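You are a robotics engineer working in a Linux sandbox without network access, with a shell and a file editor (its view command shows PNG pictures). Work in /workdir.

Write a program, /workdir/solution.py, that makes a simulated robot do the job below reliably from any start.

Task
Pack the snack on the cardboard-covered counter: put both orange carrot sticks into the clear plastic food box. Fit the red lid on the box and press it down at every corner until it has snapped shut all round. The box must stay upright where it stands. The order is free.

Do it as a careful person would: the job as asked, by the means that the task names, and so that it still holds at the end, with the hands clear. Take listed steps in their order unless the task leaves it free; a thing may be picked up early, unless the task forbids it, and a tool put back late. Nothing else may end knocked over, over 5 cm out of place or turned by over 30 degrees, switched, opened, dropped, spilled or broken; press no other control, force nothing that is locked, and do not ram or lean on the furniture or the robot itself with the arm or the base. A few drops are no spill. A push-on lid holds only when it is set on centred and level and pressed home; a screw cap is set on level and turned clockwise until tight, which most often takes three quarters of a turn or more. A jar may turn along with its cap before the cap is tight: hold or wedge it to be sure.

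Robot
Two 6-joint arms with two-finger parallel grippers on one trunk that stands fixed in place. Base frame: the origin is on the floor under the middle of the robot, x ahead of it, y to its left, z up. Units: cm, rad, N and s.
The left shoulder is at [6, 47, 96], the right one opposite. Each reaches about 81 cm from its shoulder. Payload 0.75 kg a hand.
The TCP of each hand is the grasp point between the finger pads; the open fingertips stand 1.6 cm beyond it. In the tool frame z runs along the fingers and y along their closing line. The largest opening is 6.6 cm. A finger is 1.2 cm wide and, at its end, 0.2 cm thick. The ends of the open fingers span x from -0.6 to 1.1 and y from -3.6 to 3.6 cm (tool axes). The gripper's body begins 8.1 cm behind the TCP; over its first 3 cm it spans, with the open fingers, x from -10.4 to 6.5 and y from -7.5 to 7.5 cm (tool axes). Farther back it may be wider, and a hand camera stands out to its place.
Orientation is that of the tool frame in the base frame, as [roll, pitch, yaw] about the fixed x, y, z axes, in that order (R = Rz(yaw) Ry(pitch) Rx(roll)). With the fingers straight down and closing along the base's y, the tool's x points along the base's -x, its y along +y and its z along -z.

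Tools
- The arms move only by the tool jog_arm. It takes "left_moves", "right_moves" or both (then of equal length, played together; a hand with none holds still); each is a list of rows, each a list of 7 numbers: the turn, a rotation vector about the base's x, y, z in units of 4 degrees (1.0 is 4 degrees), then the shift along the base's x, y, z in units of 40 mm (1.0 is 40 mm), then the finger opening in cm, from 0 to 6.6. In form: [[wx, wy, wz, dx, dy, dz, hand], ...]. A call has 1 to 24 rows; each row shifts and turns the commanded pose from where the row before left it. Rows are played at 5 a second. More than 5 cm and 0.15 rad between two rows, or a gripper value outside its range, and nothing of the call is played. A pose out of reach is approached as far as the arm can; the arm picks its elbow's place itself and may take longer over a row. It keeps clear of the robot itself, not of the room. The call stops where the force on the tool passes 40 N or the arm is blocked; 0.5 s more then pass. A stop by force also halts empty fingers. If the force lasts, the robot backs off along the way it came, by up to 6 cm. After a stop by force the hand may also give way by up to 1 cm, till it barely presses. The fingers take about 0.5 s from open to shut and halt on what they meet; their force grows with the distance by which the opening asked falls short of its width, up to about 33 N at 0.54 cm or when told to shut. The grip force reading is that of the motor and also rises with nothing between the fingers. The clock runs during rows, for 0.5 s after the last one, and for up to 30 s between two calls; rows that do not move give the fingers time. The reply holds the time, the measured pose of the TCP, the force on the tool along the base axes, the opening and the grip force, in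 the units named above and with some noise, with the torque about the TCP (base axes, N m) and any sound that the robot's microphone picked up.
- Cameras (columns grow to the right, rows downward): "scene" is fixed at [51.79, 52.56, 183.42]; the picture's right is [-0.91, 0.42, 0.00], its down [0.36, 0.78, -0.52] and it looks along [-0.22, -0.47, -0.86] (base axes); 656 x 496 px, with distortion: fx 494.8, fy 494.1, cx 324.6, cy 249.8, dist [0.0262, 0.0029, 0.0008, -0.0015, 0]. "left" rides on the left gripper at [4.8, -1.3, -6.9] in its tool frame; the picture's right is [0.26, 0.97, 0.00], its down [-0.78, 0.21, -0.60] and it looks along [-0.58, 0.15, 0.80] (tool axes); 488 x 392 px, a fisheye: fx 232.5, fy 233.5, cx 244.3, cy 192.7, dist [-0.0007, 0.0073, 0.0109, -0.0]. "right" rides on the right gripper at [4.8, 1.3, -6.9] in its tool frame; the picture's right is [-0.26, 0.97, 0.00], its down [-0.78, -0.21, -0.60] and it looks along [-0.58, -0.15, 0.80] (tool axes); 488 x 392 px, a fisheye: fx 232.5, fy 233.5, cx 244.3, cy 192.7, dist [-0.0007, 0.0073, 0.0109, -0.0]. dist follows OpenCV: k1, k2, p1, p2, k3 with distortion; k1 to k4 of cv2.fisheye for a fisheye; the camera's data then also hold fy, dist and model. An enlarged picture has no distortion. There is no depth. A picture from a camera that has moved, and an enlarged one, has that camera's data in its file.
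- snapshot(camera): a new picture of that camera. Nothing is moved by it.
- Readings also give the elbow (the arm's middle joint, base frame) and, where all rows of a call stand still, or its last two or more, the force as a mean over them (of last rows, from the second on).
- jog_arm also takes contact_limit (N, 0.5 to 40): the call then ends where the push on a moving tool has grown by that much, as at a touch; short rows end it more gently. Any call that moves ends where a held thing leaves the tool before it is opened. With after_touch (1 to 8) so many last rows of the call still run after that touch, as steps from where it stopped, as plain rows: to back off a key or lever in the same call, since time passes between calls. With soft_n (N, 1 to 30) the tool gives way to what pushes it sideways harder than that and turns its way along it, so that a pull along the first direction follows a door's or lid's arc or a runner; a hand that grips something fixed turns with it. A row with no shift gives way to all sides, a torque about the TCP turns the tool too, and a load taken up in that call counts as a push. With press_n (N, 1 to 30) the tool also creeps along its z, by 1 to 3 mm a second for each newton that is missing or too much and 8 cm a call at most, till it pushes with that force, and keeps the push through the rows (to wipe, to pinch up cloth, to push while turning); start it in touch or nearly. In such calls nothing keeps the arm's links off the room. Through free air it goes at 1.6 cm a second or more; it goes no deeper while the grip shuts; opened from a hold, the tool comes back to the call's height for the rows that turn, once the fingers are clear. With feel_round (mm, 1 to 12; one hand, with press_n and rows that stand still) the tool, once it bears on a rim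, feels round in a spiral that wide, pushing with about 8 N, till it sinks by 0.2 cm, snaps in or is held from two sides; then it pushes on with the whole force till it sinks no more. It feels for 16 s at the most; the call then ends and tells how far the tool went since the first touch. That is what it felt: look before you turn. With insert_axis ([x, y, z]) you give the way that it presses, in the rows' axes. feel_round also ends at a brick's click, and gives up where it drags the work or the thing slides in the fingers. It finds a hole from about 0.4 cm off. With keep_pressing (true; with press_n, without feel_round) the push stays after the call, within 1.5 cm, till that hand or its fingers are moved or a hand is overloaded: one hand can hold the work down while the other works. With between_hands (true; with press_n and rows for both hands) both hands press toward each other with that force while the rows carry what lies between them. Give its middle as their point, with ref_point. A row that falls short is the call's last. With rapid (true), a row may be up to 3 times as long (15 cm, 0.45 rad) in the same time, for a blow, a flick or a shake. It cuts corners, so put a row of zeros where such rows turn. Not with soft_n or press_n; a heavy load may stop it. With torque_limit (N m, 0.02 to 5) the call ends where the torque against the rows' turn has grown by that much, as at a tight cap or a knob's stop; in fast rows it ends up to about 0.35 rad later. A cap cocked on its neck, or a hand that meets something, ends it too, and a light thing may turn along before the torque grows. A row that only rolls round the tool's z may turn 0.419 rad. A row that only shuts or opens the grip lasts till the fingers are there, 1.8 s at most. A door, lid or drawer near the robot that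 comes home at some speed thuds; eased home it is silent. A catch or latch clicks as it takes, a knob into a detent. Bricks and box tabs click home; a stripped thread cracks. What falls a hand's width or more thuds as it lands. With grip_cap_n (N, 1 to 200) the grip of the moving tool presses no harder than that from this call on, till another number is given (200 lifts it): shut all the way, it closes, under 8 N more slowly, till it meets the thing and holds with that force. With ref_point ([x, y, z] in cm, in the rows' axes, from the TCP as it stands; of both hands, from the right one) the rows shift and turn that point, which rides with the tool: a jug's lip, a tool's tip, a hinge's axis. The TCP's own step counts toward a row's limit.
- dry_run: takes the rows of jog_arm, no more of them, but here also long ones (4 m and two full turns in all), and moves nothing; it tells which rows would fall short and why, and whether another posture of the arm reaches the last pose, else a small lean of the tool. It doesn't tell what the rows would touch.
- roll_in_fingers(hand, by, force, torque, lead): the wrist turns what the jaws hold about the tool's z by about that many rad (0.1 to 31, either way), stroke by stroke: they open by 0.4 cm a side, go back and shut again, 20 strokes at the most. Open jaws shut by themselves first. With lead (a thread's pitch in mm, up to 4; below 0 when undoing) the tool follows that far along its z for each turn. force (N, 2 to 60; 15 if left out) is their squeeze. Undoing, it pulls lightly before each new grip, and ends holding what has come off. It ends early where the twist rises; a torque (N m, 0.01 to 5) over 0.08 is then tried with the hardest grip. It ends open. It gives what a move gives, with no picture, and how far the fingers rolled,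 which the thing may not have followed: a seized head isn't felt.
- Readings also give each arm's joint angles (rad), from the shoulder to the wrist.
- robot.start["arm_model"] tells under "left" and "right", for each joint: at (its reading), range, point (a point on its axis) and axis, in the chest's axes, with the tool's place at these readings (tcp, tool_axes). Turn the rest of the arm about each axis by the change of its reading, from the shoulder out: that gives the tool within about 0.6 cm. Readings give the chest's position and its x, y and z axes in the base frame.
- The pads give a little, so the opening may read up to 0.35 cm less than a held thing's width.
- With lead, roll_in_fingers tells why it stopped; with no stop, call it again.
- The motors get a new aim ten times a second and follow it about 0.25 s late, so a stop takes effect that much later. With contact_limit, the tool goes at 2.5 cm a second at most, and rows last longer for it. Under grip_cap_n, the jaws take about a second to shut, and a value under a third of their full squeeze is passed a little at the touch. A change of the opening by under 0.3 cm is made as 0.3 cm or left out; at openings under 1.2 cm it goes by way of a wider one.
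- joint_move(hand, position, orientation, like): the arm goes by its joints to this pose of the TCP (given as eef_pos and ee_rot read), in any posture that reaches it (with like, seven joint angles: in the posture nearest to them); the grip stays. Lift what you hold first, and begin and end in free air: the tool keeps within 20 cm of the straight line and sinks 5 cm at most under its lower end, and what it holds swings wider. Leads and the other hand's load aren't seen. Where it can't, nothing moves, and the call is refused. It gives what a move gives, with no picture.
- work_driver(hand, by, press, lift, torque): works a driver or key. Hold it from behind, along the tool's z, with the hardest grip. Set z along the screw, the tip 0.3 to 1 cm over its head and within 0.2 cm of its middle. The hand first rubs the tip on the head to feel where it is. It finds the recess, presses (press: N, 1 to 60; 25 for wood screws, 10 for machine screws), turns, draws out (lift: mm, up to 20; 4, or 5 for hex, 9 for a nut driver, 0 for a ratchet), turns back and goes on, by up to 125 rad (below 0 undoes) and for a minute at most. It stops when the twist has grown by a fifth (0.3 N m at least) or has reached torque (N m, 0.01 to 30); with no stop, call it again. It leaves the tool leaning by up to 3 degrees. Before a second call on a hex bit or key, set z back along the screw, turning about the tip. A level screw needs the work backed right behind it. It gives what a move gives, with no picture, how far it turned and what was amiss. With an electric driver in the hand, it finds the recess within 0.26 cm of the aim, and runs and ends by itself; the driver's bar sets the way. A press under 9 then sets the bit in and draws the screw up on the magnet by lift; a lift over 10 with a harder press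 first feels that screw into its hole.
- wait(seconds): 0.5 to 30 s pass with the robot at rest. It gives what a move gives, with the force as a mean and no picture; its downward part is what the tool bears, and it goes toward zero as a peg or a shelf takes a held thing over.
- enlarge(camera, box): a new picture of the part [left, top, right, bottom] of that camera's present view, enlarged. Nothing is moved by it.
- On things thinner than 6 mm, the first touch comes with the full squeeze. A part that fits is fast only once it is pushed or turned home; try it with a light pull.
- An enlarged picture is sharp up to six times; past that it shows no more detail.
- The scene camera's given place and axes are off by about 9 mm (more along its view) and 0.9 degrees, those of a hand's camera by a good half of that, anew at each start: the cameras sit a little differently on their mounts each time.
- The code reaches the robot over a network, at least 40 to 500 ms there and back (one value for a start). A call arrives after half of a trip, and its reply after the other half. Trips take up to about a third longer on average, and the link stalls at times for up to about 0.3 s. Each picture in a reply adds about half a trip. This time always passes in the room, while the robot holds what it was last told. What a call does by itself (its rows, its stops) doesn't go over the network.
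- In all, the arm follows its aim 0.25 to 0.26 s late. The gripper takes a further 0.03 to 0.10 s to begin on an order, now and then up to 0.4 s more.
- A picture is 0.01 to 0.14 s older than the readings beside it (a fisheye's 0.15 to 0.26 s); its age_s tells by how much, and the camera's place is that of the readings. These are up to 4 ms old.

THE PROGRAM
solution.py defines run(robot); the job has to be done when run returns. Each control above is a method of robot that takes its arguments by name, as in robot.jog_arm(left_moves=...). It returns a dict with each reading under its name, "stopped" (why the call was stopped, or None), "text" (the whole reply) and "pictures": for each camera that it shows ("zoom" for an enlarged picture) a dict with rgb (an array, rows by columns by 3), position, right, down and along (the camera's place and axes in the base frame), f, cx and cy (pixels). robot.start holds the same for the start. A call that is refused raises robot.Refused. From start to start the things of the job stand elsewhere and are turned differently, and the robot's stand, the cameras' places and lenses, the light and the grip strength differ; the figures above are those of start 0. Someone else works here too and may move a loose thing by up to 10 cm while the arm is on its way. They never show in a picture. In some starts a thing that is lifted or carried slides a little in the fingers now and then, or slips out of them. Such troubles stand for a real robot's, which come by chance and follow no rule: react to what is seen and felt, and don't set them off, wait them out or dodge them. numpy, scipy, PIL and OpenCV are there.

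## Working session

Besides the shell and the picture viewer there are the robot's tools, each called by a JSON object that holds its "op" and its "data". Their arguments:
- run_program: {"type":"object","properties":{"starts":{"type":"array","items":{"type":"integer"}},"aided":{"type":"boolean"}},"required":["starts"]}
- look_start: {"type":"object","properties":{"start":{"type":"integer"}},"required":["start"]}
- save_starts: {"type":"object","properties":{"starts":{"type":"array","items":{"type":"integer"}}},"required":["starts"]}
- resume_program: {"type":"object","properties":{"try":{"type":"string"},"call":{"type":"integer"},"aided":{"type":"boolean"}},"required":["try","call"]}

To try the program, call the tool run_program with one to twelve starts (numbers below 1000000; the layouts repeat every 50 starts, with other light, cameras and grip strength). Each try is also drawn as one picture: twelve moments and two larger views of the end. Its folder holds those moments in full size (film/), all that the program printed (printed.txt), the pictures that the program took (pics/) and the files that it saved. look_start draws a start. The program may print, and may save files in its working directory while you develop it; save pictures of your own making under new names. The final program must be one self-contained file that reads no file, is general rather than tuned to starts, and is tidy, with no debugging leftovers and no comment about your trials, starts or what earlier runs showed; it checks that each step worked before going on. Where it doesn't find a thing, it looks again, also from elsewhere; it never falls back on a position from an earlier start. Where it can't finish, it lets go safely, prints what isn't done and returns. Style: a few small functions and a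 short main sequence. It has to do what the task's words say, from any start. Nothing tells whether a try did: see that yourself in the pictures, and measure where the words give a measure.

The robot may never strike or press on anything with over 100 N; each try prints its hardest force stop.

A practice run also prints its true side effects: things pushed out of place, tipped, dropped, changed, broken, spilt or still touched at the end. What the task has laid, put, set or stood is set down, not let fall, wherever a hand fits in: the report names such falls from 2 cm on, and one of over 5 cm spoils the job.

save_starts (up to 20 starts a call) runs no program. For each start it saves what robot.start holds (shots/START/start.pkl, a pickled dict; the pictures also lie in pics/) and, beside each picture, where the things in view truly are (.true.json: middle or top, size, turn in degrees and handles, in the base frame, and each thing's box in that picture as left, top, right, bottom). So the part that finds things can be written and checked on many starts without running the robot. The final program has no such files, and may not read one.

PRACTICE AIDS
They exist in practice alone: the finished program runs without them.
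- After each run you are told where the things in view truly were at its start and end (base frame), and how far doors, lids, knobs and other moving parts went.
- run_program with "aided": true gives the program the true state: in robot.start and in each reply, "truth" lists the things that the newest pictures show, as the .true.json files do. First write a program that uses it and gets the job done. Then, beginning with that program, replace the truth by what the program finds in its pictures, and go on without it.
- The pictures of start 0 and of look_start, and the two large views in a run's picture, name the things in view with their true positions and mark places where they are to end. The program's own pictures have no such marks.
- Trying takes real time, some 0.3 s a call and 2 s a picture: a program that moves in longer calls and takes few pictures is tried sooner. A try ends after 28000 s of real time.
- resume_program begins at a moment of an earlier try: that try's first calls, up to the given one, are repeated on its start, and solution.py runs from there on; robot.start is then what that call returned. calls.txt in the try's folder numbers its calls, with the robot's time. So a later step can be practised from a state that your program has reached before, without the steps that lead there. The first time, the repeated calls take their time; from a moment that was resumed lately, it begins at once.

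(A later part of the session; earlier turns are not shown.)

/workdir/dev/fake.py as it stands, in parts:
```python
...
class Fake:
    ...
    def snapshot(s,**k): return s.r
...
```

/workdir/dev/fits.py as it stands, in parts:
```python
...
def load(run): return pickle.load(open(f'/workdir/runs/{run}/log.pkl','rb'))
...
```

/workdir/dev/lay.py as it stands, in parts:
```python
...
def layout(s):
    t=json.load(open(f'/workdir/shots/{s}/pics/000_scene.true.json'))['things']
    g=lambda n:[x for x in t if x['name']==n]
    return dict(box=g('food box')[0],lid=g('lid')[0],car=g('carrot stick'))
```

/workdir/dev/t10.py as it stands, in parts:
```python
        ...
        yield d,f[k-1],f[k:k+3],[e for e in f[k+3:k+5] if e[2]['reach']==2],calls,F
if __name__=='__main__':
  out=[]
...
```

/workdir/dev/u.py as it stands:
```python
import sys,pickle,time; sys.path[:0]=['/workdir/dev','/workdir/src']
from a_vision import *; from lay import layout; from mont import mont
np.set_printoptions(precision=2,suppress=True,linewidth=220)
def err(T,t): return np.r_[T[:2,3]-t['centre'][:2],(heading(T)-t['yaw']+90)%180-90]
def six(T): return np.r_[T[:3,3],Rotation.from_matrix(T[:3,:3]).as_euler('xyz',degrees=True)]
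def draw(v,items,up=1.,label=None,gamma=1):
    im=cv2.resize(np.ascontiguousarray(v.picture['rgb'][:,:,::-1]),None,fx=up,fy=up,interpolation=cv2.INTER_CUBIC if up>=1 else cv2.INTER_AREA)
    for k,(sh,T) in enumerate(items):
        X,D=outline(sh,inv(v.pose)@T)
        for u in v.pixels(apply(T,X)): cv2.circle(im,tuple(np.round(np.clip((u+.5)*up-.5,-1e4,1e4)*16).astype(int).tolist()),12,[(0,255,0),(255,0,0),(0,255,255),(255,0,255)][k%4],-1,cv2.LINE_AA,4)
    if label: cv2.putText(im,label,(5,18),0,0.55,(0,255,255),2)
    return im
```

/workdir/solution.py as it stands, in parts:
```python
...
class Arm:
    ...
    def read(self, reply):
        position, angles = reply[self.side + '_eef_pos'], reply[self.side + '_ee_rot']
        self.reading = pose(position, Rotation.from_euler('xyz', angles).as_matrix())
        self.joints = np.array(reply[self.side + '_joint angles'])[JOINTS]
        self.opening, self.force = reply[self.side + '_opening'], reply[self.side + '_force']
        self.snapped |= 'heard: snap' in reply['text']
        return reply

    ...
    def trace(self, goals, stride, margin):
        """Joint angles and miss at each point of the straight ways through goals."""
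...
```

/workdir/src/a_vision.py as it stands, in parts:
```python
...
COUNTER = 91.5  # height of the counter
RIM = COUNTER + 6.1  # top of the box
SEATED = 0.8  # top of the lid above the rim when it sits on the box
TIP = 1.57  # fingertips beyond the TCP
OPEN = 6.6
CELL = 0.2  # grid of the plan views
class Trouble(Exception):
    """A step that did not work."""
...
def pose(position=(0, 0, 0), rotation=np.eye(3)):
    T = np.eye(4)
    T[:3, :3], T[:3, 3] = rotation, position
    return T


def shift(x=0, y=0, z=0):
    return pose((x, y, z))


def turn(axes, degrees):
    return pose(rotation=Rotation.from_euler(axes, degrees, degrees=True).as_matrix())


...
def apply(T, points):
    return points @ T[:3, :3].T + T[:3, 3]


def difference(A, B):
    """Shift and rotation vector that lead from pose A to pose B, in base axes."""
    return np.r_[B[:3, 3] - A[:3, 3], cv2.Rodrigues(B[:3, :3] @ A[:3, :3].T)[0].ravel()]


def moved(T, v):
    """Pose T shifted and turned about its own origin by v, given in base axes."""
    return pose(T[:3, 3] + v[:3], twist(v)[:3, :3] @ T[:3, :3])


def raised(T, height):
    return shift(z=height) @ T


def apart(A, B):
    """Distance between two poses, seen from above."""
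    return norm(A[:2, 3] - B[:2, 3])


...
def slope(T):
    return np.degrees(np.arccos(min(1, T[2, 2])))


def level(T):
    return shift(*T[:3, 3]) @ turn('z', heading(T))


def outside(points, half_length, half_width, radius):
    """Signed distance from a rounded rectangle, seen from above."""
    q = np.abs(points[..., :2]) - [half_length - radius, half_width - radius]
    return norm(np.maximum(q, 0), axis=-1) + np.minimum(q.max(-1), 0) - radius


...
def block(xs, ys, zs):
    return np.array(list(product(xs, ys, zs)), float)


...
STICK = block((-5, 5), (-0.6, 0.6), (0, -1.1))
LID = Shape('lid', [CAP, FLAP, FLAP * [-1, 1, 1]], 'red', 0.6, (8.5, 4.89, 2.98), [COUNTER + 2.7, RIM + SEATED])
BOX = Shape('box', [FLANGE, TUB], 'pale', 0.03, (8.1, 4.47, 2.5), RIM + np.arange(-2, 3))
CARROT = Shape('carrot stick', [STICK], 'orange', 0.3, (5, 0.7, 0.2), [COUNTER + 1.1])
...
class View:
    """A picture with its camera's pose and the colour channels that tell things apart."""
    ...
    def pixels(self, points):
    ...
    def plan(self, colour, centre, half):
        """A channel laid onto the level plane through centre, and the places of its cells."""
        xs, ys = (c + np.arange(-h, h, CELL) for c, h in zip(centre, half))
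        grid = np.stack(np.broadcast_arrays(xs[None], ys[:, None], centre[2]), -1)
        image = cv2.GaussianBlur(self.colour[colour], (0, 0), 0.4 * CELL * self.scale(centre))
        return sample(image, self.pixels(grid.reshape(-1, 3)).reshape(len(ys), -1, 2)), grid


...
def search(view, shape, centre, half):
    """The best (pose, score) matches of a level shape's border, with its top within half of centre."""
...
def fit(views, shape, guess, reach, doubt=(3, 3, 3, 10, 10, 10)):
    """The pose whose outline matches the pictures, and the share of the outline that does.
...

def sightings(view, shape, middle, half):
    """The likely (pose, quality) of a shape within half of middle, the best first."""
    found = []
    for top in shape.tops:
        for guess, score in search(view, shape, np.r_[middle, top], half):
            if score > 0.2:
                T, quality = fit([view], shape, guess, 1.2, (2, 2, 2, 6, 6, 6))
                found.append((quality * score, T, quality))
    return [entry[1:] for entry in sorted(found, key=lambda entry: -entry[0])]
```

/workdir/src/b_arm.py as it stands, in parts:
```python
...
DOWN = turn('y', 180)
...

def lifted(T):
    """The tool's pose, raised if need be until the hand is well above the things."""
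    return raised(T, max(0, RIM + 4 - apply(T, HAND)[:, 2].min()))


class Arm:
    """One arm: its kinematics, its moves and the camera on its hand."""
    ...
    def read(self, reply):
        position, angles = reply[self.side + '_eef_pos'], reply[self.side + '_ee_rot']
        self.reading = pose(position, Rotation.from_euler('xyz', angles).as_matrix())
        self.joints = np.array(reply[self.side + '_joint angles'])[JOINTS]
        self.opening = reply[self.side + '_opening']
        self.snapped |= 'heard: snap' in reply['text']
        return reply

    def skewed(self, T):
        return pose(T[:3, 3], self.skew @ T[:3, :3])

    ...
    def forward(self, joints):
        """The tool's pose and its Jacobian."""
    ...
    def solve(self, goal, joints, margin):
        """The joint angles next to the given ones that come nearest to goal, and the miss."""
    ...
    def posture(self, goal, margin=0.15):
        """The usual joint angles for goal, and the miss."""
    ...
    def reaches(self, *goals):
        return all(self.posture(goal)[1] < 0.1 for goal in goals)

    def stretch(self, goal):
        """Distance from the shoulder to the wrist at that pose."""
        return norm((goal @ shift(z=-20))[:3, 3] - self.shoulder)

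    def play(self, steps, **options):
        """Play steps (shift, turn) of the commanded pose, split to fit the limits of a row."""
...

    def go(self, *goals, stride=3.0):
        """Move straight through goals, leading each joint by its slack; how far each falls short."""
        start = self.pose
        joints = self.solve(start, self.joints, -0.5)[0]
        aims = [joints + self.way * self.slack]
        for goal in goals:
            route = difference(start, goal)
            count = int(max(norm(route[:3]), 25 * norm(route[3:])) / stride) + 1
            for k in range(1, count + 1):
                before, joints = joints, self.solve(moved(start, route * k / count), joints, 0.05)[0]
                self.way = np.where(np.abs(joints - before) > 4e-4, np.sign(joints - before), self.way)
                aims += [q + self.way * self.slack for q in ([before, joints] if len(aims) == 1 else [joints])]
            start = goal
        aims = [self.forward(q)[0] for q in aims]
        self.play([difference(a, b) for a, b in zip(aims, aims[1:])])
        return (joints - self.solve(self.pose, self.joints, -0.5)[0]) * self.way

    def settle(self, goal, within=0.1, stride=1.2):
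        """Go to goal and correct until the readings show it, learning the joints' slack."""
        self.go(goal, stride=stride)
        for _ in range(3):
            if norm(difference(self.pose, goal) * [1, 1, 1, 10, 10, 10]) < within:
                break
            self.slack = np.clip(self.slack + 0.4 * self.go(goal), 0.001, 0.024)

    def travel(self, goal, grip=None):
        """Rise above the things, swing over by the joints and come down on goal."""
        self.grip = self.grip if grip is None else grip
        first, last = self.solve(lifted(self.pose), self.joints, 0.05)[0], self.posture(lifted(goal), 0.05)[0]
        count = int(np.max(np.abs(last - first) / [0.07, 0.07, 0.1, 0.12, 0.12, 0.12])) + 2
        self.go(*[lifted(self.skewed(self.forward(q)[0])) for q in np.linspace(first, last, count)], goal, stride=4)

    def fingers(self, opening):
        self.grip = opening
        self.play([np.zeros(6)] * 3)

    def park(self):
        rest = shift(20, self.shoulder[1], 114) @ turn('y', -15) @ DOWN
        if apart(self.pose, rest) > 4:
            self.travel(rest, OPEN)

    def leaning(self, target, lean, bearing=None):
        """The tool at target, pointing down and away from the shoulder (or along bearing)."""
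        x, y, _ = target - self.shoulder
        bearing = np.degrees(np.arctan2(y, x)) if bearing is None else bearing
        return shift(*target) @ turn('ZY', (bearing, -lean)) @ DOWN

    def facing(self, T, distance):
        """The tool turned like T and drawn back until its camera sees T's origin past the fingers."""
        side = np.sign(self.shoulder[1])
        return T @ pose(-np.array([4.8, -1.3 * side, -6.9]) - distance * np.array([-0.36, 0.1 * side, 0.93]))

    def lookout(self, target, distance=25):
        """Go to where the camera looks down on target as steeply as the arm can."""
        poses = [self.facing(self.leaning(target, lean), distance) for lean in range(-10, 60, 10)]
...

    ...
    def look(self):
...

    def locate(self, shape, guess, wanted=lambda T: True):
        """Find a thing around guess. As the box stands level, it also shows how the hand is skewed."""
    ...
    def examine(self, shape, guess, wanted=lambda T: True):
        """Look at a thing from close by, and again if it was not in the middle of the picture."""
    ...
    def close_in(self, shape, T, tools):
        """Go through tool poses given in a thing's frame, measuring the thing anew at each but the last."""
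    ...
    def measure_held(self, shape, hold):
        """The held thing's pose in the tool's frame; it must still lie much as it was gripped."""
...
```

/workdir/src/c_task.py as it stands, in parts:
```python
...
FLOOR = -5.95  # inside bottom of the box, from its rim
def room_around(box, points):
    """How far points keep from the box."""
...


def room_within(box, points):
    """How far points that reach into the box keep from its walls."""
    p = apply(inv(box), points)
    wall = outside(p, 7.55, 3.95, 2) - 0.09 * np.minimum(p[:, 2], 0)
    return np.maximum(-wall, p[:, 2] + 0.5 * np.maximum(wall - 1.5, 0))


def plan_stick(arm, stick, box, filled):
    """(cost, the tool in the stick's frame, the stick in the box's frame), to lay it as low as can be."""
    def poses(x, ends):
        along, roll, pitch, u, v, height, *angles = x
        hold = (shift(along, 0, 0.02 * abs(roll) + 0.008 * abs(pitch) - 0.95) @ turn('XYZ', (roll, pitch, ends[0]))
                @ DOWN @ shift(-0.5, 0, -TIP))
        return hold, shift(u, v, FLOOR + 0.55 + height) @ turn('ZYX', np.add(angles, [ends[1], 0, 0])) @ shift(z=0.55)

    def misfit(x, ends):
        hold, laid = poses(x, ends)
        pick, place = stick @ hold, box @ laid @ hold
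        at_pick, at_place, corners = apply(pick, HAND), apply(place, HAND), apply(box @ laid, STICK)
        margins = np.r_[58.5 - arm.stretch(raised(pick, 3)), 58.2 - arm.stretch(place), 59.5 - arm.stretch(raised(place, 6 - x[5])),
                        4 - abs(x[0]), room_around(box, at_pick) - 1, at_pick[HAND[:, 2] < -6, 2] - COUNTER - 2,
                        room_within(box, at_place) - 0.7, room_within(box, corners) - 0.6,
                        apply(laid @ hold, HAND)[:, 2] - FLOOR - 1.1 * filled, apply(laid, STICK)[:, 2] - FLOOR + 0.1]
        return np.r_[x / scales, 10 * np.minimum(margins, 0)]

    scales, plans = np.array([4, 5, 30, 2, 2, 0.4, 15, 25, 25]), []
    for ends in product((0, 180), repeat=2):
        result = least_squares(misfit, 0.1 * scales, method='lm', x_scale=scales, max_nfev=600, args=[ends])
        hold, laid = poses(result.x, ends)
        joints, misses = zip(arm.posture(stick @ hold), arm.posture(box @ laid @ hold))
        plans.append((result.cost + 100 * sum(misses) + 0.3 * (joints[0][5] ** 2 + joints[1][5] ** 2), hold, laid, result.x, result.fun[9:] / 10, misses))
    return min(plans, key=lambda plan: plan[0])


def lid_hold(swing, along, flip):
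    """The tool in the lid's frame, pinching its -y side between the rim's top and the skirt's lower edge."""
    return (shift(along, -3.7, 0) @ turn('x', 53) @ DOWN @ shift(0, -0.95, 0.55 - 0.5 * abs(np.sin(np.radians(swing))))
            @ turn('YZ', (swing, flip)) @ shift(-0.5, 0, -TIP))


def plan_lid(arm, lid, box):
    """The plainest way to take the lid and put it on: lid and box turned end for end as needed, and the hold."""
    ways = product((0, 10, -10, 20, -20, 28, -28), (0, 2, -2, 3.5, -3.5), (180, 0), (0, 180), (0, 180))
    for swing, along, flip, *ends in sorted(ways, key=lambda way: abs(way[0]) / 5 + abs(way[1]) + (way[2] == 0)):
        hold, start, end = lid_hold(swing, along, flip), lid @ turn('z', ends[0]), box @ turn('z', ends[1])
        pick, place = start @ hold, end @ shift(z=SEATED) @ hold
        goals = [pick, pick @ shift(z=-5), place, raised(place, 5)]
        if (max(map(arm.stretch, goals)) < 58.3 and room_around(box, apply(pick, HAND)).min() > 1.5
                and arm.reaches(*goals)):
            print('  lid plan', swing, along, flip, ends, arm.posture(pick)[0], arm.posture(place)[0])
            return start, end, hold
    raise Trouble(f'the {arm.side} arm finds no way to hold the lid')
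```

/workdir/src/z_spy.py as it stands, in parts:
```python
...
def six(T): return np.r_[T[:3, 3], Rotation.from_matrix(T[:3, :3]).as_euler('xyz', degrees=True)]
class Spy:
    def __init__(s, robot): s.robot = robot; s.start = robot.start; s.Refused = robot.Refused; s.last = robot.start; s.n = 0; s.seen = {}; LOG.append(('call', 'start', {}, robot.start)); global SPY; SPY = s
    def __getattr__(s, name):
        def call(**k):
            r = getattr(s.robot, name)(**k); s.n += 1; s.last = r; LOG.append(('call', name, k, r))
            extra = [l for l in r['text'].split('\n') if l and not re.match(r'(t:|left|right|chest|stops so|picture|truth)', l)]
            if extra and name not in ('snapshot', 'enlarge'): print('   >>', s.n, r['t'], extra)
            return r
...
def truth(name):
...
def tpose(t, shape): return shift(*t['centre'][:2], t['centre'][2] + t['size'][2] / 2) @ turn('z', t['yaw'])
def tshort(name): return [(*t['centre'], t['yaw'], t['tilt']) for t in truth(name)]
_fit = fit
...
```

```bash
cd /workdir; python3 - <<'E'
p='src/b_arm.py'; s=open(p).read()
a=s.index("    def go(self"); b=s.index("    def settle(")
s=s[:a]+'''    def trace(self, goals, stride):
        """Joint angles and miss at each point of the straight ways through goals."""
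        start = self.pose
        path = [self.solve(start, self.joints, -0.5)]
        for goal in goals:
            route = difference(start, goal)
            count = int(max(norm(route[:3]), 25 * norm(route[3:])) / stride) + 1
            for k in range(1, count + 1):
                path.append(self.solve(moved(start, route * k / count), path[-1][0], 0.05))
            start = goal
        return zip(*path)

    def go(self, *goals, stride=3.0):
        """Move straight through goals, leading each joint by its slack; how far each falls short."""
        path, _ = self.trace(goals, stride)
        aims = [path[0] + self.way * self.slack]
        for here, there in zip(path, path[1:]):
            self.way = np.where(np.abs(there - here) > 4e-4, np.sign(there - here), self.way)
            aims += [q + self.way * self.slack for q in ([here, there] if len(aims) == 1 else [there])]
        aims = [self.forward(q)[0] for q in aims]
        self.play([difference(a, b) for a, b in zip(aims, aims[1:])])
        return (path[-1] - self.solve(self.pose, self.joints, -0.5)[0]) * self.way

'''+s[b:]
a=s.index("    def travel(self"); b=s.index("    def fingers(")
s=s[:a]+'''    def travel(self, goal, grip=None):
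        """Rise above the things, cross over (by the joints if a straight way fails) and come down on goal."""
        if lifted(self.pose)[2, 3] > self.pose[2, 3] + 0.5:
            self.go(lifted(self.pose))
        self.grip = self.grip if grip is None else grip
        route, last = [lifted(goal)], self.posture(lifted(goal), 0.05)[0]
        path, misses = self.trace(route, 4)
        if max(misses) > 3 or np.abs(path[-1] - last).max() > 0.3:
            steps = np.linspace(path[0], last, int(np.abs(last - path[0]).max() / 0.11) + 2)
            route = [lifted(self.skewed(self.forward(q)[0])) for q in steps[1:]]
        self.go(*route, goal, stride=4)

'''+s[b:]
s+='''
    def take(self, shape, T, hold, opening, gaps):
        """Grip a thing and lift it; its pose in the tool's frame."""
        self.travel(T @ hold @ shift(z=-gaps[0]), opening)
        self.close_in(shape, T, [hold @ shift(z=-gap) for gap in gaps])
        self.source = self.pose
        self.fingers(0)
        print('  gripped', self.opening, tshort(shape.name))
        self.go(raised(self.pose, 4), stride=1.5)
        return self.measure_held(shape, hold)

    def release(self):
        """Open the fingers and draw them back without lifting what lies between them."""
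        self.source = None
        self.fingers(3.6)
        self.go(raised(self.pose @ shift(z=-2), -0.4), self.pose @ shift(z=-5), stride=1)

    def put_back(self):
        """Set down what the hand holds where it came from."""
        self.travel(raised(self.source, 2))
        self.go(raised(self.source, 0.1), stride=0.7)
        self.release()

    def watch(self, box):
        """Aim the camera at the box from the side; a function that takes enlarged pictures in the box's frame."""
        self.travel(self.facing(self.leaning(box[:3, 3], 27, -85 * np.sign(self.shoulder[1])), 31), OPEN)
        box = self.locate(BOX, box)
        view = self.look()
        corners = view.pixels(apply(box, block((-10.5, 10.5), (-6.5, 6.5), (-6, 6))))
        frame = np.clip([corners.min(0), corners.max(0)], 0, view.rgb.shape[1::-1]).astype(int).ravel().tolist()

        def zoom(origin):
            picture = self.robot.enlarge(camera=self.side, box=frame)['pictures']['zoom']
            return View(picture, inv(origin) @ view.correction)

        box = fit([zoom(np.eye(4))], BOX, box, 0.6)[0]
        return lambda: zoom(box)
'''
open(p,'w').write(s)

p='src/c_task.py'; s=open(p).read()
a=s.index("def plan_stick"); b=s.index("def lid_hold")
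s=s[:a]+'''def plan_stick(arm, stick, box, filled, fixed_hold=None):
    """The tool in the stick's frame and the stick in the box's frame, so as to lay it as low as can be."""
    def poses(x, ends):
        along, roll, pitch, u, v, height, *angles = x
        hold = (shift(along, 0, 0.02 * abs(roll) + 0.008 * abs(pitch) - 0.95) @ turn('XYZ', (roll, pitch, ends[0]))
                @ DOWN @ shift(-0.5, 0, -TIP))
        laid = shift(u, v, FLOOR + 0.55 + height) @ turn('ZYX', np.add(angles, [ends[1], 0, 0])) @ shift(z=0.55)
        return hold if fixed_hold is None else fixed_hold, laid

    def misfit(x, ends):
        hold, laid = poses(x, ends)
        pick, place = stick @ hold, box @ laid @ hold
        body = apply(pick, BODY)
        taking = np.r_[58.5 - arm.stretch(raised(pick, 3)), 4 - abs(x[0]), room_around(box, apply(pick, HAND)) - 1,
                       body[:, 2] - COUNTER - np.clip(body[:, 0] - stick[0, 3] + 6, 2, 6)]
        laying = np.r_[58.2 - arm.stretch(place), 59.5 - arm.stretch(raised(place, 6 - x[5])), 3.5 - x[5],
                       room_within(apply(laid @ hold, HAND)) - 0.7, room_within(apply(laid, STICK)) - 0.6,
                       apply(laid @ hold, HAND)[:, 2] - FLOOR - 1.1 * filled, apply(laid, STICK)[:, 2] - FLOOR + 0.1]
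        return np.r_[x / scales, 10 * np.minimum(np.r_[taking * (fixed_hold is None), laying], 0)]

    scales, plans = np.array([4, 5, 30, 2, 2, 0.4, 15, 25, 25]), []
    for ends in product((0, 180) if fixed_hold is None else [0], (0, 180)):
        result = least_squares(misfit, 0.1 * scales, method='lm', x_scale=scales, max_nfev=600, args=[ends])
        hold, laid = poses(result.x, ends)
        joints, misses = zip(arm.posture(stick @ hold), arm.posture(box @ laid @ hold))
        if max(misses) < 1 and result.fun[len(scales):].min() > -8:
            plans.append((result.cost + 10 * sum(misses) + 0.2 * sum(q[5] ** 2 for q in joints), hold, laid))
            print('  stick plan %.1f' % plans[-1][0], result.x, result.fun[9:].min() / 10)
    if not plans:
        raise Trouble(f'the {arm.side} arm finds no way to lay the carrot stick in the box')
    return min(plans, key=lambda plan: plan[0])[1:]


'''+s[b:]
a=s.index("def room_within"); b=s.index("def plan_stick")
s=s[:a]+'''def room_within(p):
    """How far points in the box's frame that reach into it keep from its walls."""
    wall = outside(p, 7.55, 3.95, 2) - 0.09 * np.minimum(p[:, 2], 0)
    return np.maximum(-wall, p[:, 2] + 0.5 * np.maximum(wall - 1.5, 0))


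'''+s[b:]
a=s.index("def plan_lid")
s=s[:a]+'''def plan_lid(arm, lid, goal, box):
    """The plainest way to move the lid to goal: both poses, turned end for end as needed, and the hold."""
    ways = product((0, 10, -10, 20, -20, 28, -28), (0, 2, -2, 3.5, -3.5), (180, 0), (0, 180), (0, 180))
    for swing, along, flip, *ends in sorted(ways, key=lambda way: abs(way[0]) / 5 + abs(way[1]) + (way[2] == 0)):
        hold, start, end = lid_hold(swing, along, flip), lid @ turn('z', ends[0]), goal @ turn('z', ends[1])
        tools = [start @ hold, start @ hold @ shift(z=-5), end @ hold, raised(end @ hold, 5)]
        if (max(map(arm.stretch, tools)) < 58.3 and all(room_around(box, apply(T, BODY)).min() > 2 for T in tools)
                and arm.reaches(*tools)):
            print('  lid plan', swing, along, flip, ends)
            return start, end, hold
    raise Trouble(f'the {arm.side} arm finds no way to hold the lid')


# ---------------------------------------------------------------- steps

def sticks_in(view, box):
    """The orange area in the box, counted in carrot sticks."""
    orange, cells = view.plan('orange', raised(box, FLOOR + 0.6)[:3, 3], (9, 9))
    return np.sum((orange > 0.5) & (outside(apply(inv(box), cells), *BOX.size) < 0)) * CELL ** 2 / 14


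def lay_stick(arm, stick, box, filled):
    """Pick up a carrot stick and lay it on the bottom of the box."""
    hold, laid = plan_stick(arm, stick, box, filled)
    hold = inv(arm.take(CARROT, stick, hold, 2.8, (8, 2.5, 0)))
    arm.travel(arm.facing(pose(box[:3, 3], (box @ laid @ hold)[:3, :3]), 25))
    box = arm.locate(BOX, box)
    hold, laid = plan_stick(arm, stick, box, filled, inv(arm.measure_held(CARROT, hold)))
    arm.travel(box @ raised(laid @ hold, 9))
    arm.close_in(BOX, box, [raised(laid @ hold, height) for height in (9, 0)])
    print('  laid', arm.opening, tshort('carrot stick'), tshort('food box'))
    if arm.opening < 0.6:
        raise Trouble('the carrot stick has slipped out of the fingers')
    arm.source = None
    arm.fingers(2.1)
    print('  opened', tshort('carrot stick'), tshort('food box'))
    arm.go(raised(arm.pose, 8), stride=1.5)


def see_lid(view, guess, reach):
    lid, quality = fit([view], LID, guess, reach, reach * np.array([1, 1, 1, 3, 3, 3]))
    print('  see', six(lid), '%.2f' % quality, true_on(), SPY.n)
    if quality < 0.4:
        raise Trouble('the lid is not seen above the box')
    return lid


def lower_lid(arm, zoom, guess, held):
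    """Steer the held lid onto the box by the other hand's pictures; its pose in the box's frame."""
    view = zoom()
    lid = see_lid(view, guess, 2.5)
    for height, within in ((4.5, 0.5), (3.2, 0.14), (2.2, 0.14), (SEATED, np.inf)):
        box, quality = fit([view], BOX, np.eye(4), 1, (1, 1, 0.02, 0.1, 0.1, 5))
        print('  box', six(box), '%.2f' % quality)
        for _ in range(6):
            before = arm.pose @ held
            arm.settle(before @ inv(lid) @ shift(z=height) @ inv(held), within=0.08, stride=0.7)
            view = zoom()
            lid = see_lid(view, lid @ inv(before) @ arm.pose @ held, 0.8)
            if norm(difference(lid, shift(z=height)) * [1, 1, 0.4, 4, 4, 6]) < within:
                break
    return lid


def press(arm, lid, x, y, force):
    """Press straight down on a point of the lid with the shut fingertips."""
    tools = [arm.leaning(apply(lid, np.array([x, y, 0])), lean) @ shift(-1, 0, -TIP) for lean in range(15, 50, 5)]
    tool = next((T for T in tools if arm.reaches(raised(T, 2))), tools[-1])
    arm.travel(raised(tool, 5), 0)
    lid = arm.close_in(LID, lid, [raised(inv(lid) @ tool, height) for height in (5, 0.6)])
    arm.play([np.zeros(6)] * 12, press_n=force, insert_axis=[0, 0, -1])
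    print('  pressed', x, y, six(inv(lid) @ arm.pose @ shift(1, 0, TIP)), SPY.last[arm.side + '_force'], tshort('lid'), tshort('food box'))
    arm.go(raised(arm.pose, 5), stride=1.5)
    return lid


class Job:
    """The steps of the job, and what is known so far."""

    def __init__(self, robot):
        self.robot, self.arms = robot, [Arm(robot, 'left'), Arm(robot, 'right')]
        self.box = self.witness = None  # the box, and the arm that last measured it
        self.lid = self.lid_spot = None  # the lid once it is on the box, and where it lay before
        self.packed = 0

    def call(self, T):
        """The arm that is nearer to T, and the other one, which makes way."""
        arm, other = sorted(self.arms, key=lambda arm: norm(T[:3, 3] - arm.shoulder))
        other.park()
        return arm

    def overviews(self):
        """Pictures of the work area: from the fixed camera, then from both hands."""
        for arm in self.arms:
            arm.park()
        yield View(self.robot.snapshot(camera='scene')['pictures']['scene'])
        for y in (12, -12, 35, -35):
            arm = self.call(shift(y=y))
            arm.lookout(np.array([42, y, COUNTER]), 36)
            yield arm.look()

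    def guesses(self, shape):
        if shape is BOX and self.box is not None:
            yield self.box
        for view in self.overviews():
            yield from [level(T) for T, quality in sightings(view, shape, (42, 4), (22, 46)) if quality > 0.3][:3]

    def find(self, shape, wanted=lambda T: True):
        """Look for a thing and measure it from close by; the arm that did, and the thing's pose."""
        for guess in filter(wanted, self.guesses(shape)):
            try:
                arm = self.call(guess)
                print('find', shape.name, six(guess), arm.side, SPY.n, SPY.last['t'])
                if shape is not BOX and arm is not self.witness and not self.on_box(guess):
                    self.box, self.witness = arm.examine(BOX, self.box), arm
                T = arm.examine(shape, guess, wanted)
                print('  found', six(T), tshort(shape.name), 'skew', six(pose(rotation=arm.skew))[3:])
                return arm, T
            except Trouble as trouble:
                print('!', trouble)
        raise Trouble(f'no {shape.name} is found')

    def on_box(self, T):
        return outside(apply(inv(self.box), T[:3, 3]), *BOX.size) < 0

    def pack_stick(self):
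        """Put one carrot stick into the box; True once both are seen in it."""
        self.witness, self.box = self.find(BOX)
        seen = sticks_in(self.witness.look(), self.box)
        print('! sticks seen %.2f' % seen, self.packed, SPY.last['t'])
        if seen > (0.8 if self.packed >= 2 else 1.7):
            return True
        arm, stick = self.find(CARROT, lambda T: not self.on_box(T))
        lay_stick(arm, stick, self.box, seen > 0.3 or self.packed > 0)
        self.packed += 1
        return False

    def seat_lid(self):
        """Set the lid on the box; a lid that lies on it askew is first taken off again."""
        arm, lid = self.find(LID)
        if self.on_box(lid) and self.lid_spot is not None:
            lid, spot, hold = plan_lid(arm, lid, self.lid_spot, self.box)
            held = arm.take(LID, lid, hold, 3.2, (6, 2.5, 1, 0))
            arm.source = spot @ inv(held)
            raise Trouble('the lid did not sit right')
        self.lid_spot = level(lid)
        lid, goal, hold = plan_lid(arm, lid, raised(self.box, SEATED), self.box)
        zoom = self.arms[arm is self.arms[0]].watch(raised(goal, -SEATED))
        held = arm.take(LID, lid, hold, 3.2, (6, 2.5, 1, 0))
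        arm.travel(raised(goal, 5) @ inv(held))
        lid = lower_lid(arm, zoom, shift(z=SEATED) @ inv(goal) @ arm.pose @ held, held)
        arm.release()
        lid = see_lid(zoom(), lid, 1)
        if lid[2, 3] > SEATED + 0.45 or slope(lid) > 3.5:
            raise Trouble('the lid does not sit level on the box')
        self.lid = goal

    def shut_lid(self):
        """Press the lid until it snaps, then at every corner."""
        arm = self.call(self.lid)
        lid = arm.examine(LID, self.lid)
        for force in (12, 18, 25):
            if not arm.snapped:
                lid = press(arm, lid, 0, 0, force)
        if not arm.snapped:
            self.lid = None
            raise Trouble('the lid does not snap')
        for x, y in ((1, 1), (-1, -1), (1, -1), (-1, 1)):
            lid = press(arm, lid, 5.6 * x, 2.2 * y, 12)

    def close_box(self):
        if self.lid is None:
            self.seat_lid()
        self.shut_lid()
        return True

    def clear(self):
        """Set down what is held and take the hands away."""
        for arm in self.arms * 2:
            try:
                if arm.source is not None and arm.opening > 0.6:
                    arm.put_back()
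                elif lifted(arm.pose)[2, 3] > arm.pose[2, 3] + 1:
                    arm.go(arm.pose @ shift(z=-4), stride=1.5)
                arm.source = None
                arm.park()
            except (Trouble, self.robot.Refused) as trouble:
                print('!', trouble)

    def persist(self, step, tries=8):
        """Repeat a step until it tells that it is done."""
        for _ in range(tries):
            try:
                if step():
                    return True
            except (Trouble, self.robot.Refused) as trouble:
                print('!', trouble, SPY.n, SPY.last['t'])
                self.clear()
        return False


def run(robot):
    job = Job(robot)
    if not job.persist(job.pack_stick, 5):
        print('! Not done: the carrot sticks are not both in the box, and the lid is not on.')
    elif not job.persist(job.close_box, 3):
        print('! Not done: the carrot sticks are in the box, but the lid is not shut.')
    job.clear()
    print('! end', SPY.n, SPY.last['t'])
'''
open(p,'w').write(s)

p='src/b_arm.py'; s=open(p).read()
a=s.index("HAND = "); b=s.index("def lifted")
s=s[:a]+'''BODY = np.vstack([block((-3.5, 3.5), np.linspace(-7.5, 7.5, 9), [-8.1]),  # of the gripper, with its cameras
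                  block((4, 6.3), (-2.3, 2.3), (-6.3, -8.2)), block((-10.4, -6.5), (-2.5, 2.5), [-8.1])])
HAND = np.vstack([BODY, *(block((-0.38 * s, 1 + 0.26 * s), (-1.2 - 0.32 * s, 1.2 + 0.32 * s), [TIP - s])
                          for s in np.linspace(0, 6.5, 14))])


'''+s[b:]
open(p,'w').write(s)

p='src/z_spy.py'; s=open(p).read()
s=s.replace("def tshort(name): return [(*t['centre'], t['yaw'], t['tilt']) for t in truth(name)]","""def tshort(name): return [(*t['centre'], t['yaw'], t['tilt']) for t in truth({'box': 'food box'}.get(name, name))]
def true_on():
    b, l = truth('food box'), truth('lid')
    if not b or not l: return ''
    p = apply(inv(shift(*b[0]['centre'][:2], RIM) @ turn('z', b[0]['yaw'])), np.add(l[0]['centre'], [0, 0, .9]))
    return 'true %s %g tilt %g' % (p, (l[0]['yaw'] - b[0]['yaw'] + 90) % 180 - 90, l[0]['tilt'])""")
open(p,'w').write(s)
E
cat > build.sh <<'E'
cd /workdir; cat src/a_vision.py src/b_arm.py src/c_task.py src/z_spy.py > solution.py; python3 -c "import solution"
E
sh build.sh; python3 -m pyflakes solution.py 2>&1 | head
cat > dev/t17.py <<'E'
from u import *
for s in range(int(sys.argv[1]),40,2):
    st=pickle.load(open(f'/workdir/shots/{s}/start.pkl','rb')); v=View(st['pictures']['scene']); l=layout(s); out='%2d'%s; t=time.time()
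    for sh,true in ((BOX,[l['box']]),(LID,[l['lid']]),(CARROT,l['car'])):
        m=[x for x in sightings(v,sh,(42,4),(22,46)) if x[1]>.3][:3]
        out+=' | '
        for T,q in m:
            d=min(norm(err(T,t_)[:2]) for t_ in true); ok=d<5.5 and min(abs(err(T,t_)[2]) for t_ in true)<8
            out+=('%.2f ' if ok else '(%.2f) ')%q
        if m: out+='z%.1f'%(m[0][0][2,3]-np.median(sh.tops))
    print(out,'%.0fs'%(time.time()-t),flush=True)
E
cd dev; (python3 t17.py 0 > /tmp/a.txt & python3 t17.py 1 > /tmp/b.txt; wait); sort -n /tmp/a.txt /tmp/b.txt
```

```text
python3.13: No module named pyflakes
 0 | 0.90 0.90 0.90 z0.5 | 0.85 0.85 0.88 z-3.9 | 0.92 0.97 (0.49) z-0.4 20s
 1 | 0.88 0.88 0.88 z0.7 | 0.90 0.90 0.90 z-2.5 | 0.55 0.52 (0.42) z-0.3 22s
 2 | 0.94 0.94 0.94 z-0.3 | 0.88 0.89 0.89 z-1.8 | 0.74 0.55 0.53 z-1.4 22s
 3 | 0.84 0.84 0.84 z0.7 | 0.73 0.73 0.74 z0.8 | 0.47 0.53 (0.49) z1.5 22s
 4 | 0.86 0.86 0.87 z2.4 | 0.87 0.86 0.86 z0.1 | 0.87 (0.82) 0.59 z-0.3 23s
 5 | 0.86 0.86 0.86 z-0.3 | 0.74 0.74 0.71 z-0.4 | 0.78 0.93 0.64 z0.4 21s
 6 | 0.82 0.82 0.81 z-0.3 | 0.95 0.95 0.95 z-3.5 | 0.96 0.63 0.48 z-1.2 23s
 7 | 0.98 0.98 0.98 z-1.6 | 0.89 0.89 0.89 z-3.5 | 0.90 0.80 0.42 z-1.3 22s
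 8 | 0.77 0.77 0.77 z0.9 | 0.67 0.68 0.66 z2.8 | 0.70 0.58 z-1.1 23s
 9 | 0.80 0.80 (0.45) z1.5 | 0.69 0.68 0.71 z-1.2 | 0.87 0.56 0.32 z-1.0 21s
10 | 0.87 0.87 0.87 z-0.2 | 0.94 0.94 0.95 z-1.7 | 0.86 0.56 0.60 z-1.9 23s
11 | 0.80 0.80 0.80 z2.0 | 0.73 0.67 0.76 z-1.1 | 0.86 0.66 (0.32) z0.4 24s
12 | 0.68 0.67 0.68 z0.4 | 0.85 0.85 0.85 z-1.4 | 0.91 0.63 0.92 z-0.6 22s
13 | 0.72 0.68 0.72 z-1.7 | 0.73 0.73 0.74 z-2.4 | 0.89 0.73 0.62 z-1.6 23s
14 | 0.61 0.61 0.62 z1.5 | 0.94 0.95 0.95 z-0.8 | 0.99 0.94 0.77 z-2.0 23s
15 | 0.84 0.83 0.84 z-0.5 | 0.77 0.77 0.78 z-1.1 | 0.69 0.61 0.42 z3.1 22s
16 | 0.58 0.58 0.58 z0.6 | 0.91 0.91 0.89 z-1.9 | 0.96 0.69 (0.58) z-2.0 20s
17 | 0.81 0.80 0.81 z0.6 | 0.85 0.85 0.85 z-1.7 | 0.97 0.88 (0.35) z-1.9 20s
18 | 0.62 0.61 0.61 z1.3 | 0.67 0.66 0.72 z2.1 | 0.56 0.53 (0.43) z-0.1 20s
19 | 0.96 0.96 0.96 z0.3 | 0.84 0.85 0.65 z-2.6 | 0.83 0.91 (0.31) z-2.4 18s
20 | 0.90 0.91 0.91 z0.3 | 0.63 0.68 0.62 z-0.2 | 0.90 0.84 z-0.8 21s
21 | 0.76 0.76 0.76 z2.2 | 0.42 (0.34) (0.32) z-1.8 | 0.96 0.77 0.96 z-0.6 20s
22 | 0.85 0.85 0.84 z1.0 | 0.61 0.62 0.62 z0.8 | 0.91 0.72 0.38 z-1.4 22s
23 | 0.67 0.67 0.68 z1.8 | 0.95 0.95 0.95 z-1.2 | 0.70 0.70 0.40 z0.3 24s
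24 | 0.55 0.55 0.56 z0.8 | 0.85 0.87 0.85 z-2.1 | 0.95 0.70 0.38 z-1.6 23s
25 | 0.70 0.70 0.70 z0.5 | 0.89 0.89 0.89 z-2.0 | 0.89 0.49 (0.47) z-1.4 21s
26 | 0.94 0.94 0.94 z1.5 | 0.77 0.77 0.77 z-0.7 | 0.87 0.78 (0.58) z-2.0 22s
27 | 0.97 0.97 0.97 z0.7 | 0.94 0.94 0.94 z-1.9 | 0.70 0.48 z4.2 22s
28 | 0.81 0.81 0.81 z1.9 | 0.64 0.62 0.70 z-1.8 | 0.57 (0.38) z-0.7 21s
29 | 0.80 0.80 0.80 z-1.0 | 0.98 0.98 0.98 z-2.6 | 0.97 0.90 0.69 z-0.4 23s
30 | 0.70 0.70 0.69 z-0.6 | 0.93 0.93 0.93 z-2.7 | 0.88 0.84 0.60 z-1.2 16s
31 | 0.75 0.75 0.74 z0.2 | 0.67 0.74 0.70 z-3.3 | 0.72 0.80 (0.40) z0.0 23s
32 | 0.86 0.85 0.85 z-0.4 | 0.97 0.96 0.97 z-2.0 | 0.95 0.75 0.44 z-1.1 16s
33 | 0.77 0.77 0.77 z0.2 | 0.83 0.83 0.84 z-4.8 | 0.61 0.52 (0.49) z1.5 22s
34 | 0.93 0.93 0.93 z-0.9 | 0.74 0.75 0.74 z-2.9 | 0.52 0.44 z-2.0 17s
35 | 0.89 0.88 0.88 z0.1 | 0.76 0.77 0.77 z-2.1 | 0.53 0.36 0.34 z-1.0 20s
36 | 0.91 0.91 0.91 z1.9 | 0.70 0.70 0.69 z-0.5 | 0.68 0.52 0.52 z-1.6 21s
37 | 0.73 0.73 0.72 z-0.1 | 0.82 0.82 0.84 z-2.8 | 0.99 0.78 (0.49) z-1.8 23s
38 | 0.63 0.63 0.63 z0.6 | 0.81 0.82 0.83 z-0.2 | 0.91 0.62 0.37 z-1.1 20s
39 | 0.76 0.77 0.75 z-0.3 | 0.73 0.73 0.72 z0.1 | 0.60 0.87 0.86 z-0.1 16s
```

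```bash
cd /workdir; python3 - <<'E'
p='src/a_vision.py'; s=open(p).read()
a=s.index("def sightings")
s=s[:a]+'''def sightings(view, shape, middle, half):
    """The likely (pose, quality) of a shape within half of middle, the best first."""
    found, distinct = [], []
    for top in shape.tops:
        for guess, score in search(view, shape, np.r_[middle, top], half):
            if score > 0.2:
                T, quality = fit([view], shape, guess, 1.2, (2, 2, 2, 6, 6, 6))
                found.append((quality * score, T, quality))
    for merit, T, quality in sorted(found, key=lambda entry: -entry[0]):
        if all(apart(T, other) > 3 for other, _ in distinct):
            distinct.append((T, quality))
            if half[0] < 20: print('    sight', shape.name, T[:3, 3].round(1), 'q %.2f s %.2f' % (quality, merit / (quality + 1e-9)))
    return distinct
'''
open(p,'w').write(s)
p='src/c_task.py'; s=open(p).read()
s=s.replace("if quality > 0.3][:3]","if quality > 0.25][:4]")
open(p,'w').write(s)
E
sh build.sh
```

```text
(no output)
```

{"op": "run_program", "data": {"starts": [10], "aided": true}}

```text
start 10: the program ran to its end; ended at 7 s after 3 calls; force stops 0; side effects: none; picture: runs/015_start10/film.png
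truly, at the start (base frame, cm): carrot stick middle [50.4, 14.7, 92.0], turned -33.0 degrees; food box middle [40.8, -3.8, 94.5], turned -88.0 degrees; carrot stick middle [32.7, 19.2, 92.0], turned -138.0 degrees; lid middle [36.0, -27.0, 93.3], turned -90.0 degrees; battery pack middle [56.9, 1.0, 94.1], turned -90.0 degrees; outer right hinge screw middle [59.7, 13.6, 94.6], slid to 0.0 (shut 0.0, open 1.2); inner right hinge screw middle [59.7, 18.4, 94.6], slid to 0.0 (shut 0.0, open 1.2); right door hinge middle [61.8, 16.0, 93.8], slid to -0.0 (shut 0.0, open 0.8)
truly, at the end (base frame, cm): carrot stick middle [50.4, 14.7, 92.0], turned -33.0 degrees; food box middle [40.8, -3.8, 94.5], turned -88.0 degrees; carrot stick middle [32.7, 19.2, 92.0], turned -138.0 degrees; lid middle [36.0, -27.0, 93.3], turned -90.0 degrees; countertop sample middle [43.0, -68.5, 94.5], turned -90.0 degrees; countertop sample middle [42.9, -68.6, 92.5], turned -93.0 degrees
truly, parts that move: outer right hinge screw slides from 0 (shut) to 12 (open) mm: 0 at the start, 0 to 0 on the way, 0 at the end; inner right hinge screw slides from 0 (shut) to 12 (open) mm: 0 at the start, 0 to 0 on the way, 0 at the end; right door hinge slides from 0 (shut) to 8 (open) mm: -0 at the start, -0 to -0 on the way, -0 at the end
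CRASH
```

```bash
cd /workdir; cat runs/015_start10/out.txt
```

```text
Traceback (most recent call last):
  File "solution.py", line 843, in run
    try: _run(Spy(robot))
         ~~~~^^^^^^^^^^^^
  File "solution.py", line 804, in run
    if not job.persist(job.pack_stick, 5):
           ~~~~~~~~~~~^^^^^^^^^^^^^^^^^^^
  File "solution.py", line 794, in persist
    if step():
       ~~~~^^
  File "solution.py", line 728, in pack_stick
    self.witness, self.box = self.find(BOX)
                             ~~~~~~~~~^^^^^
  File "solution.py", line 713, in find
    print('find', shape.name, six(guess), arm.side, SPY.n, SPY.last['t'])
                                                           ~~~~~~~~^^^^^
KeyError: 't'
```

```bash
cd /workdir; sed -i "s/SPY.last\['t'\]/SPY.t/g" src/*.py; sed -i "s/s.n += 1; s.last = r;/s.n += 1; s.last = r; s.t = r.get('t', s.t);/; s/s.n = 0; s.seen/s.n = 0; s.t = 0; s.seen/" src/z_spy.py; sh build.sh
cat > dev/fake.py <<'E'
"""kinematic stand-in, only to catch coding errors"""
import pickle,sys,json,numpy as np,os,time
sys.path.insert(0,'/workdir')
import solution as S
class Fake:
    class Refused(Exception): pass
    def __init__(s,n):
        s.start=pickle.load(open(f'/workdir/shots/{n}/start.pkl','rb')); s.start['truth']=s.T=json.load(open(f'/workdir/shots/{n}/pics/000_scene.true.json'))['things']; s.r=dict(s.start); s.r['t']=0
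        if hasattr(S,'Spy'): S.Spy(s)
        s.A={k:S.Arm(s,k) for k in('left','right')}; s.shut=0
        for A in s.A.values(): A.limits[[2,4],0]=.03,-1.8
    def jog_arm(s,**k):
        s.r=dict(s.r); s.r['text']='heard: snap' if 'press_n' in k else ''; s.r['t']+=.5
        for side,A in s.A.items():
            for row in k.get(side+'_moves',[]):
                v=np.r_[np.array(row[3:6])*4,np.radians(row[:3])*4]; assert np.linalg.norm(v[:3])<5 and np.linalg.norm(v[3:])<.15; s.r['t']+=.2
                A.reading=S.moved(A.reading,v); A.joints,m=A.solve(A.reading,A.joints,0)
                if m>1: print('! miss',m,A.joints)
                s.shut+=row[6]==2.1 and s.r[side+'_opening']<2
                s.r[side+'_eef_pos']=A.reading[:3,3]; s.r[side+'_ee_rot']=S.Rotation.from_matrix(A.reading[:3,:3]).as_euler('xyz'); s.r[side+'_joint angles']=np.insert(A.joints,2,0); s.r[side+'_opening']=max(row[6],1.1 if s.shut<2 else 1.9)
        return s.r
    def snapshot(s,**k): return dict(pictures=s.start['pictures'],text='')
    def enlarge(s,**k): return dict(pictures=dict(zoom=s.start['pictures']['scene']),text='')
    def wait(s,**k): return s.r
if __name__=='__main__':
    os.chdir('/tmp'); F=Fake(int(sys.argv[1]))
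    def sight(v,sh,mid,half):
        L=[t for t in F.T if t['name']=={'box':'food box'}.get(sh.name,sh.name)]
        if sh is S.CARROT: L=L[F.shut:]
        return [(S.shift(*t['centre'][:2],t['centre'][2]+t['size'][2]/2)@S.turn('z',t['yaw']),.9) for t in L] if not(sh is S.LID and abs(mid[1]-L[0]['centre'][1])>10 and half[0]<20) else [(S.shift(*mid,98.4)@S.turn('z',[t for t in F.T if t['name']=='food box'][0]['yaw']),.9)]
    S.sightings=sight; S.sticks_in=lambda v,b:F.shut
    if hasattr(S,'_fit'): S._fit=lambda v,sh,g,r,d:(g,1.)
    else: S.fit=lambda v,sh,g,r,d=0:(g,1.)
    t=time.time(); S.run(F); o=open('out.txt').read(); print(o[o.index('Traceback'):] if 'Traceback' in o else '',time.time()-t)
E
python3 dev/fake.py 10
```

```text
! sticks seen 0.00 0 8.9
! sticks seen 1.00 1 53.400000000000155
! sticks seen 2.00 2 103.40000000000067
! end 204 208.09999999999786
 8.137448787689209
```

{"op": "run_program", "data": {"starts": [10], "aided": true}}

```text
start 10: the program ran to its end; ended at 392 s after 173 calls; force stops 1, the hardest at 58 N; side effects: food box tipped; food box was pushed out of place; picture: runs/016_start10/film.png
truly, at the start (base frame, cm): carrot stick middle [50.4, 14.7, 92.0], turned -33.0 degrees; food box middle [40.8, -3.8, 94.5], turned -88.0 degrees; carrot stick middle [32.7, 19.2, 92.0], turned -138.0 degrees; lid middle [36.0, -27.0, 93.3], turned -90.0 degrees; battery pack middle [56.9, 1.0, 94.1], turned -90.0 degrees; outer right hinge screw middle [59.7, 13.6, 94.6], slid to 0.0 (shut 0.0, open 1.2); inner right hinge screw middle [59.7, 18.4, 94.6], slid to 0.0 (shut 0.0, open 1.2); right door hinge middle [61.8, 16.0, 93.8], slid to -0.0 (shut 0.0, open 0.8)
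truly, at the end (base frame, cm): carrot stick middle [39.9, -3.0, 92.8], turned -111.0 degrees; food box middle [34.6, -4.1, 95.6], turned 147.0 degrees; carrot stick middle [32.7, 19.2, 92.0], turned -138.0 degrees; lid middle [36.0, -27.0, 93.3], turned -90.0 degrees; countertop sample middle [43.0, -68.5, 94.5], turned -90.0 degrees; countertop sample middle [42.9, -68.6, 92.5], turned -93.0 degrees
truly, parts that move: outer right hinge screw slides from 0 (shut) to 12 (open) mm: 0 at the start, 0 to 0 on the way, 0 at the end; inner right hinge screw slides from 0 (shut) to 12 (open) mm: 0 at the start, 0 to 0 on the way, 0 at the end; right door hinge slides from 0 (shut) to 8 (open) mm: -0 at the start, -0 to -0 on the way, -0 at the end; cordless driver trigger slides from 0 (shut) to 8 (open) mm: -0 at the start, -0 to -0 on the way, -0 at the end; driver bit turns from 0 (shut) to 360 (open) degrees: -0 at the start, -0 to -0 on the way, -0 at the end; left door hinge slides from 0 (shut) to 8 (open) mm: -0 at the start, -0 to -0 on the way, -0 at the end; inner left hinge screw slides from 0 (shut) to 12 (open) mm: 0 at the start, 0 to 0 on the way, 0 at the end; outer left hinge screw slides from 0 (shut) to 12 (open) mm: 0 at the start, 0 to 0 on the way, 0 at the end
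! sticks seen 0.00 0 37.2
! sticks seen 0.02 1 130.1
! the left arm was stopped: stopped in row 2 (left hand): the force on the tool passed its limit at 58 N (the readings are from after the stop); the commanded pose is now the measured one 74 168.6
! sticks seen 0.00 1 188.5
! the carrot stick is not held properly 111 241.0
! sticks seen 0.00 1 259.9
! the carrot stick is no longer where it was 137 298.5
! sticks seen 0.00 1 328.6
! the carrot stick is no longer where it was 169 380.1
! Not done: the carrot sticks are not both in the box, and the lid is not on.
! end 173 392.1
```

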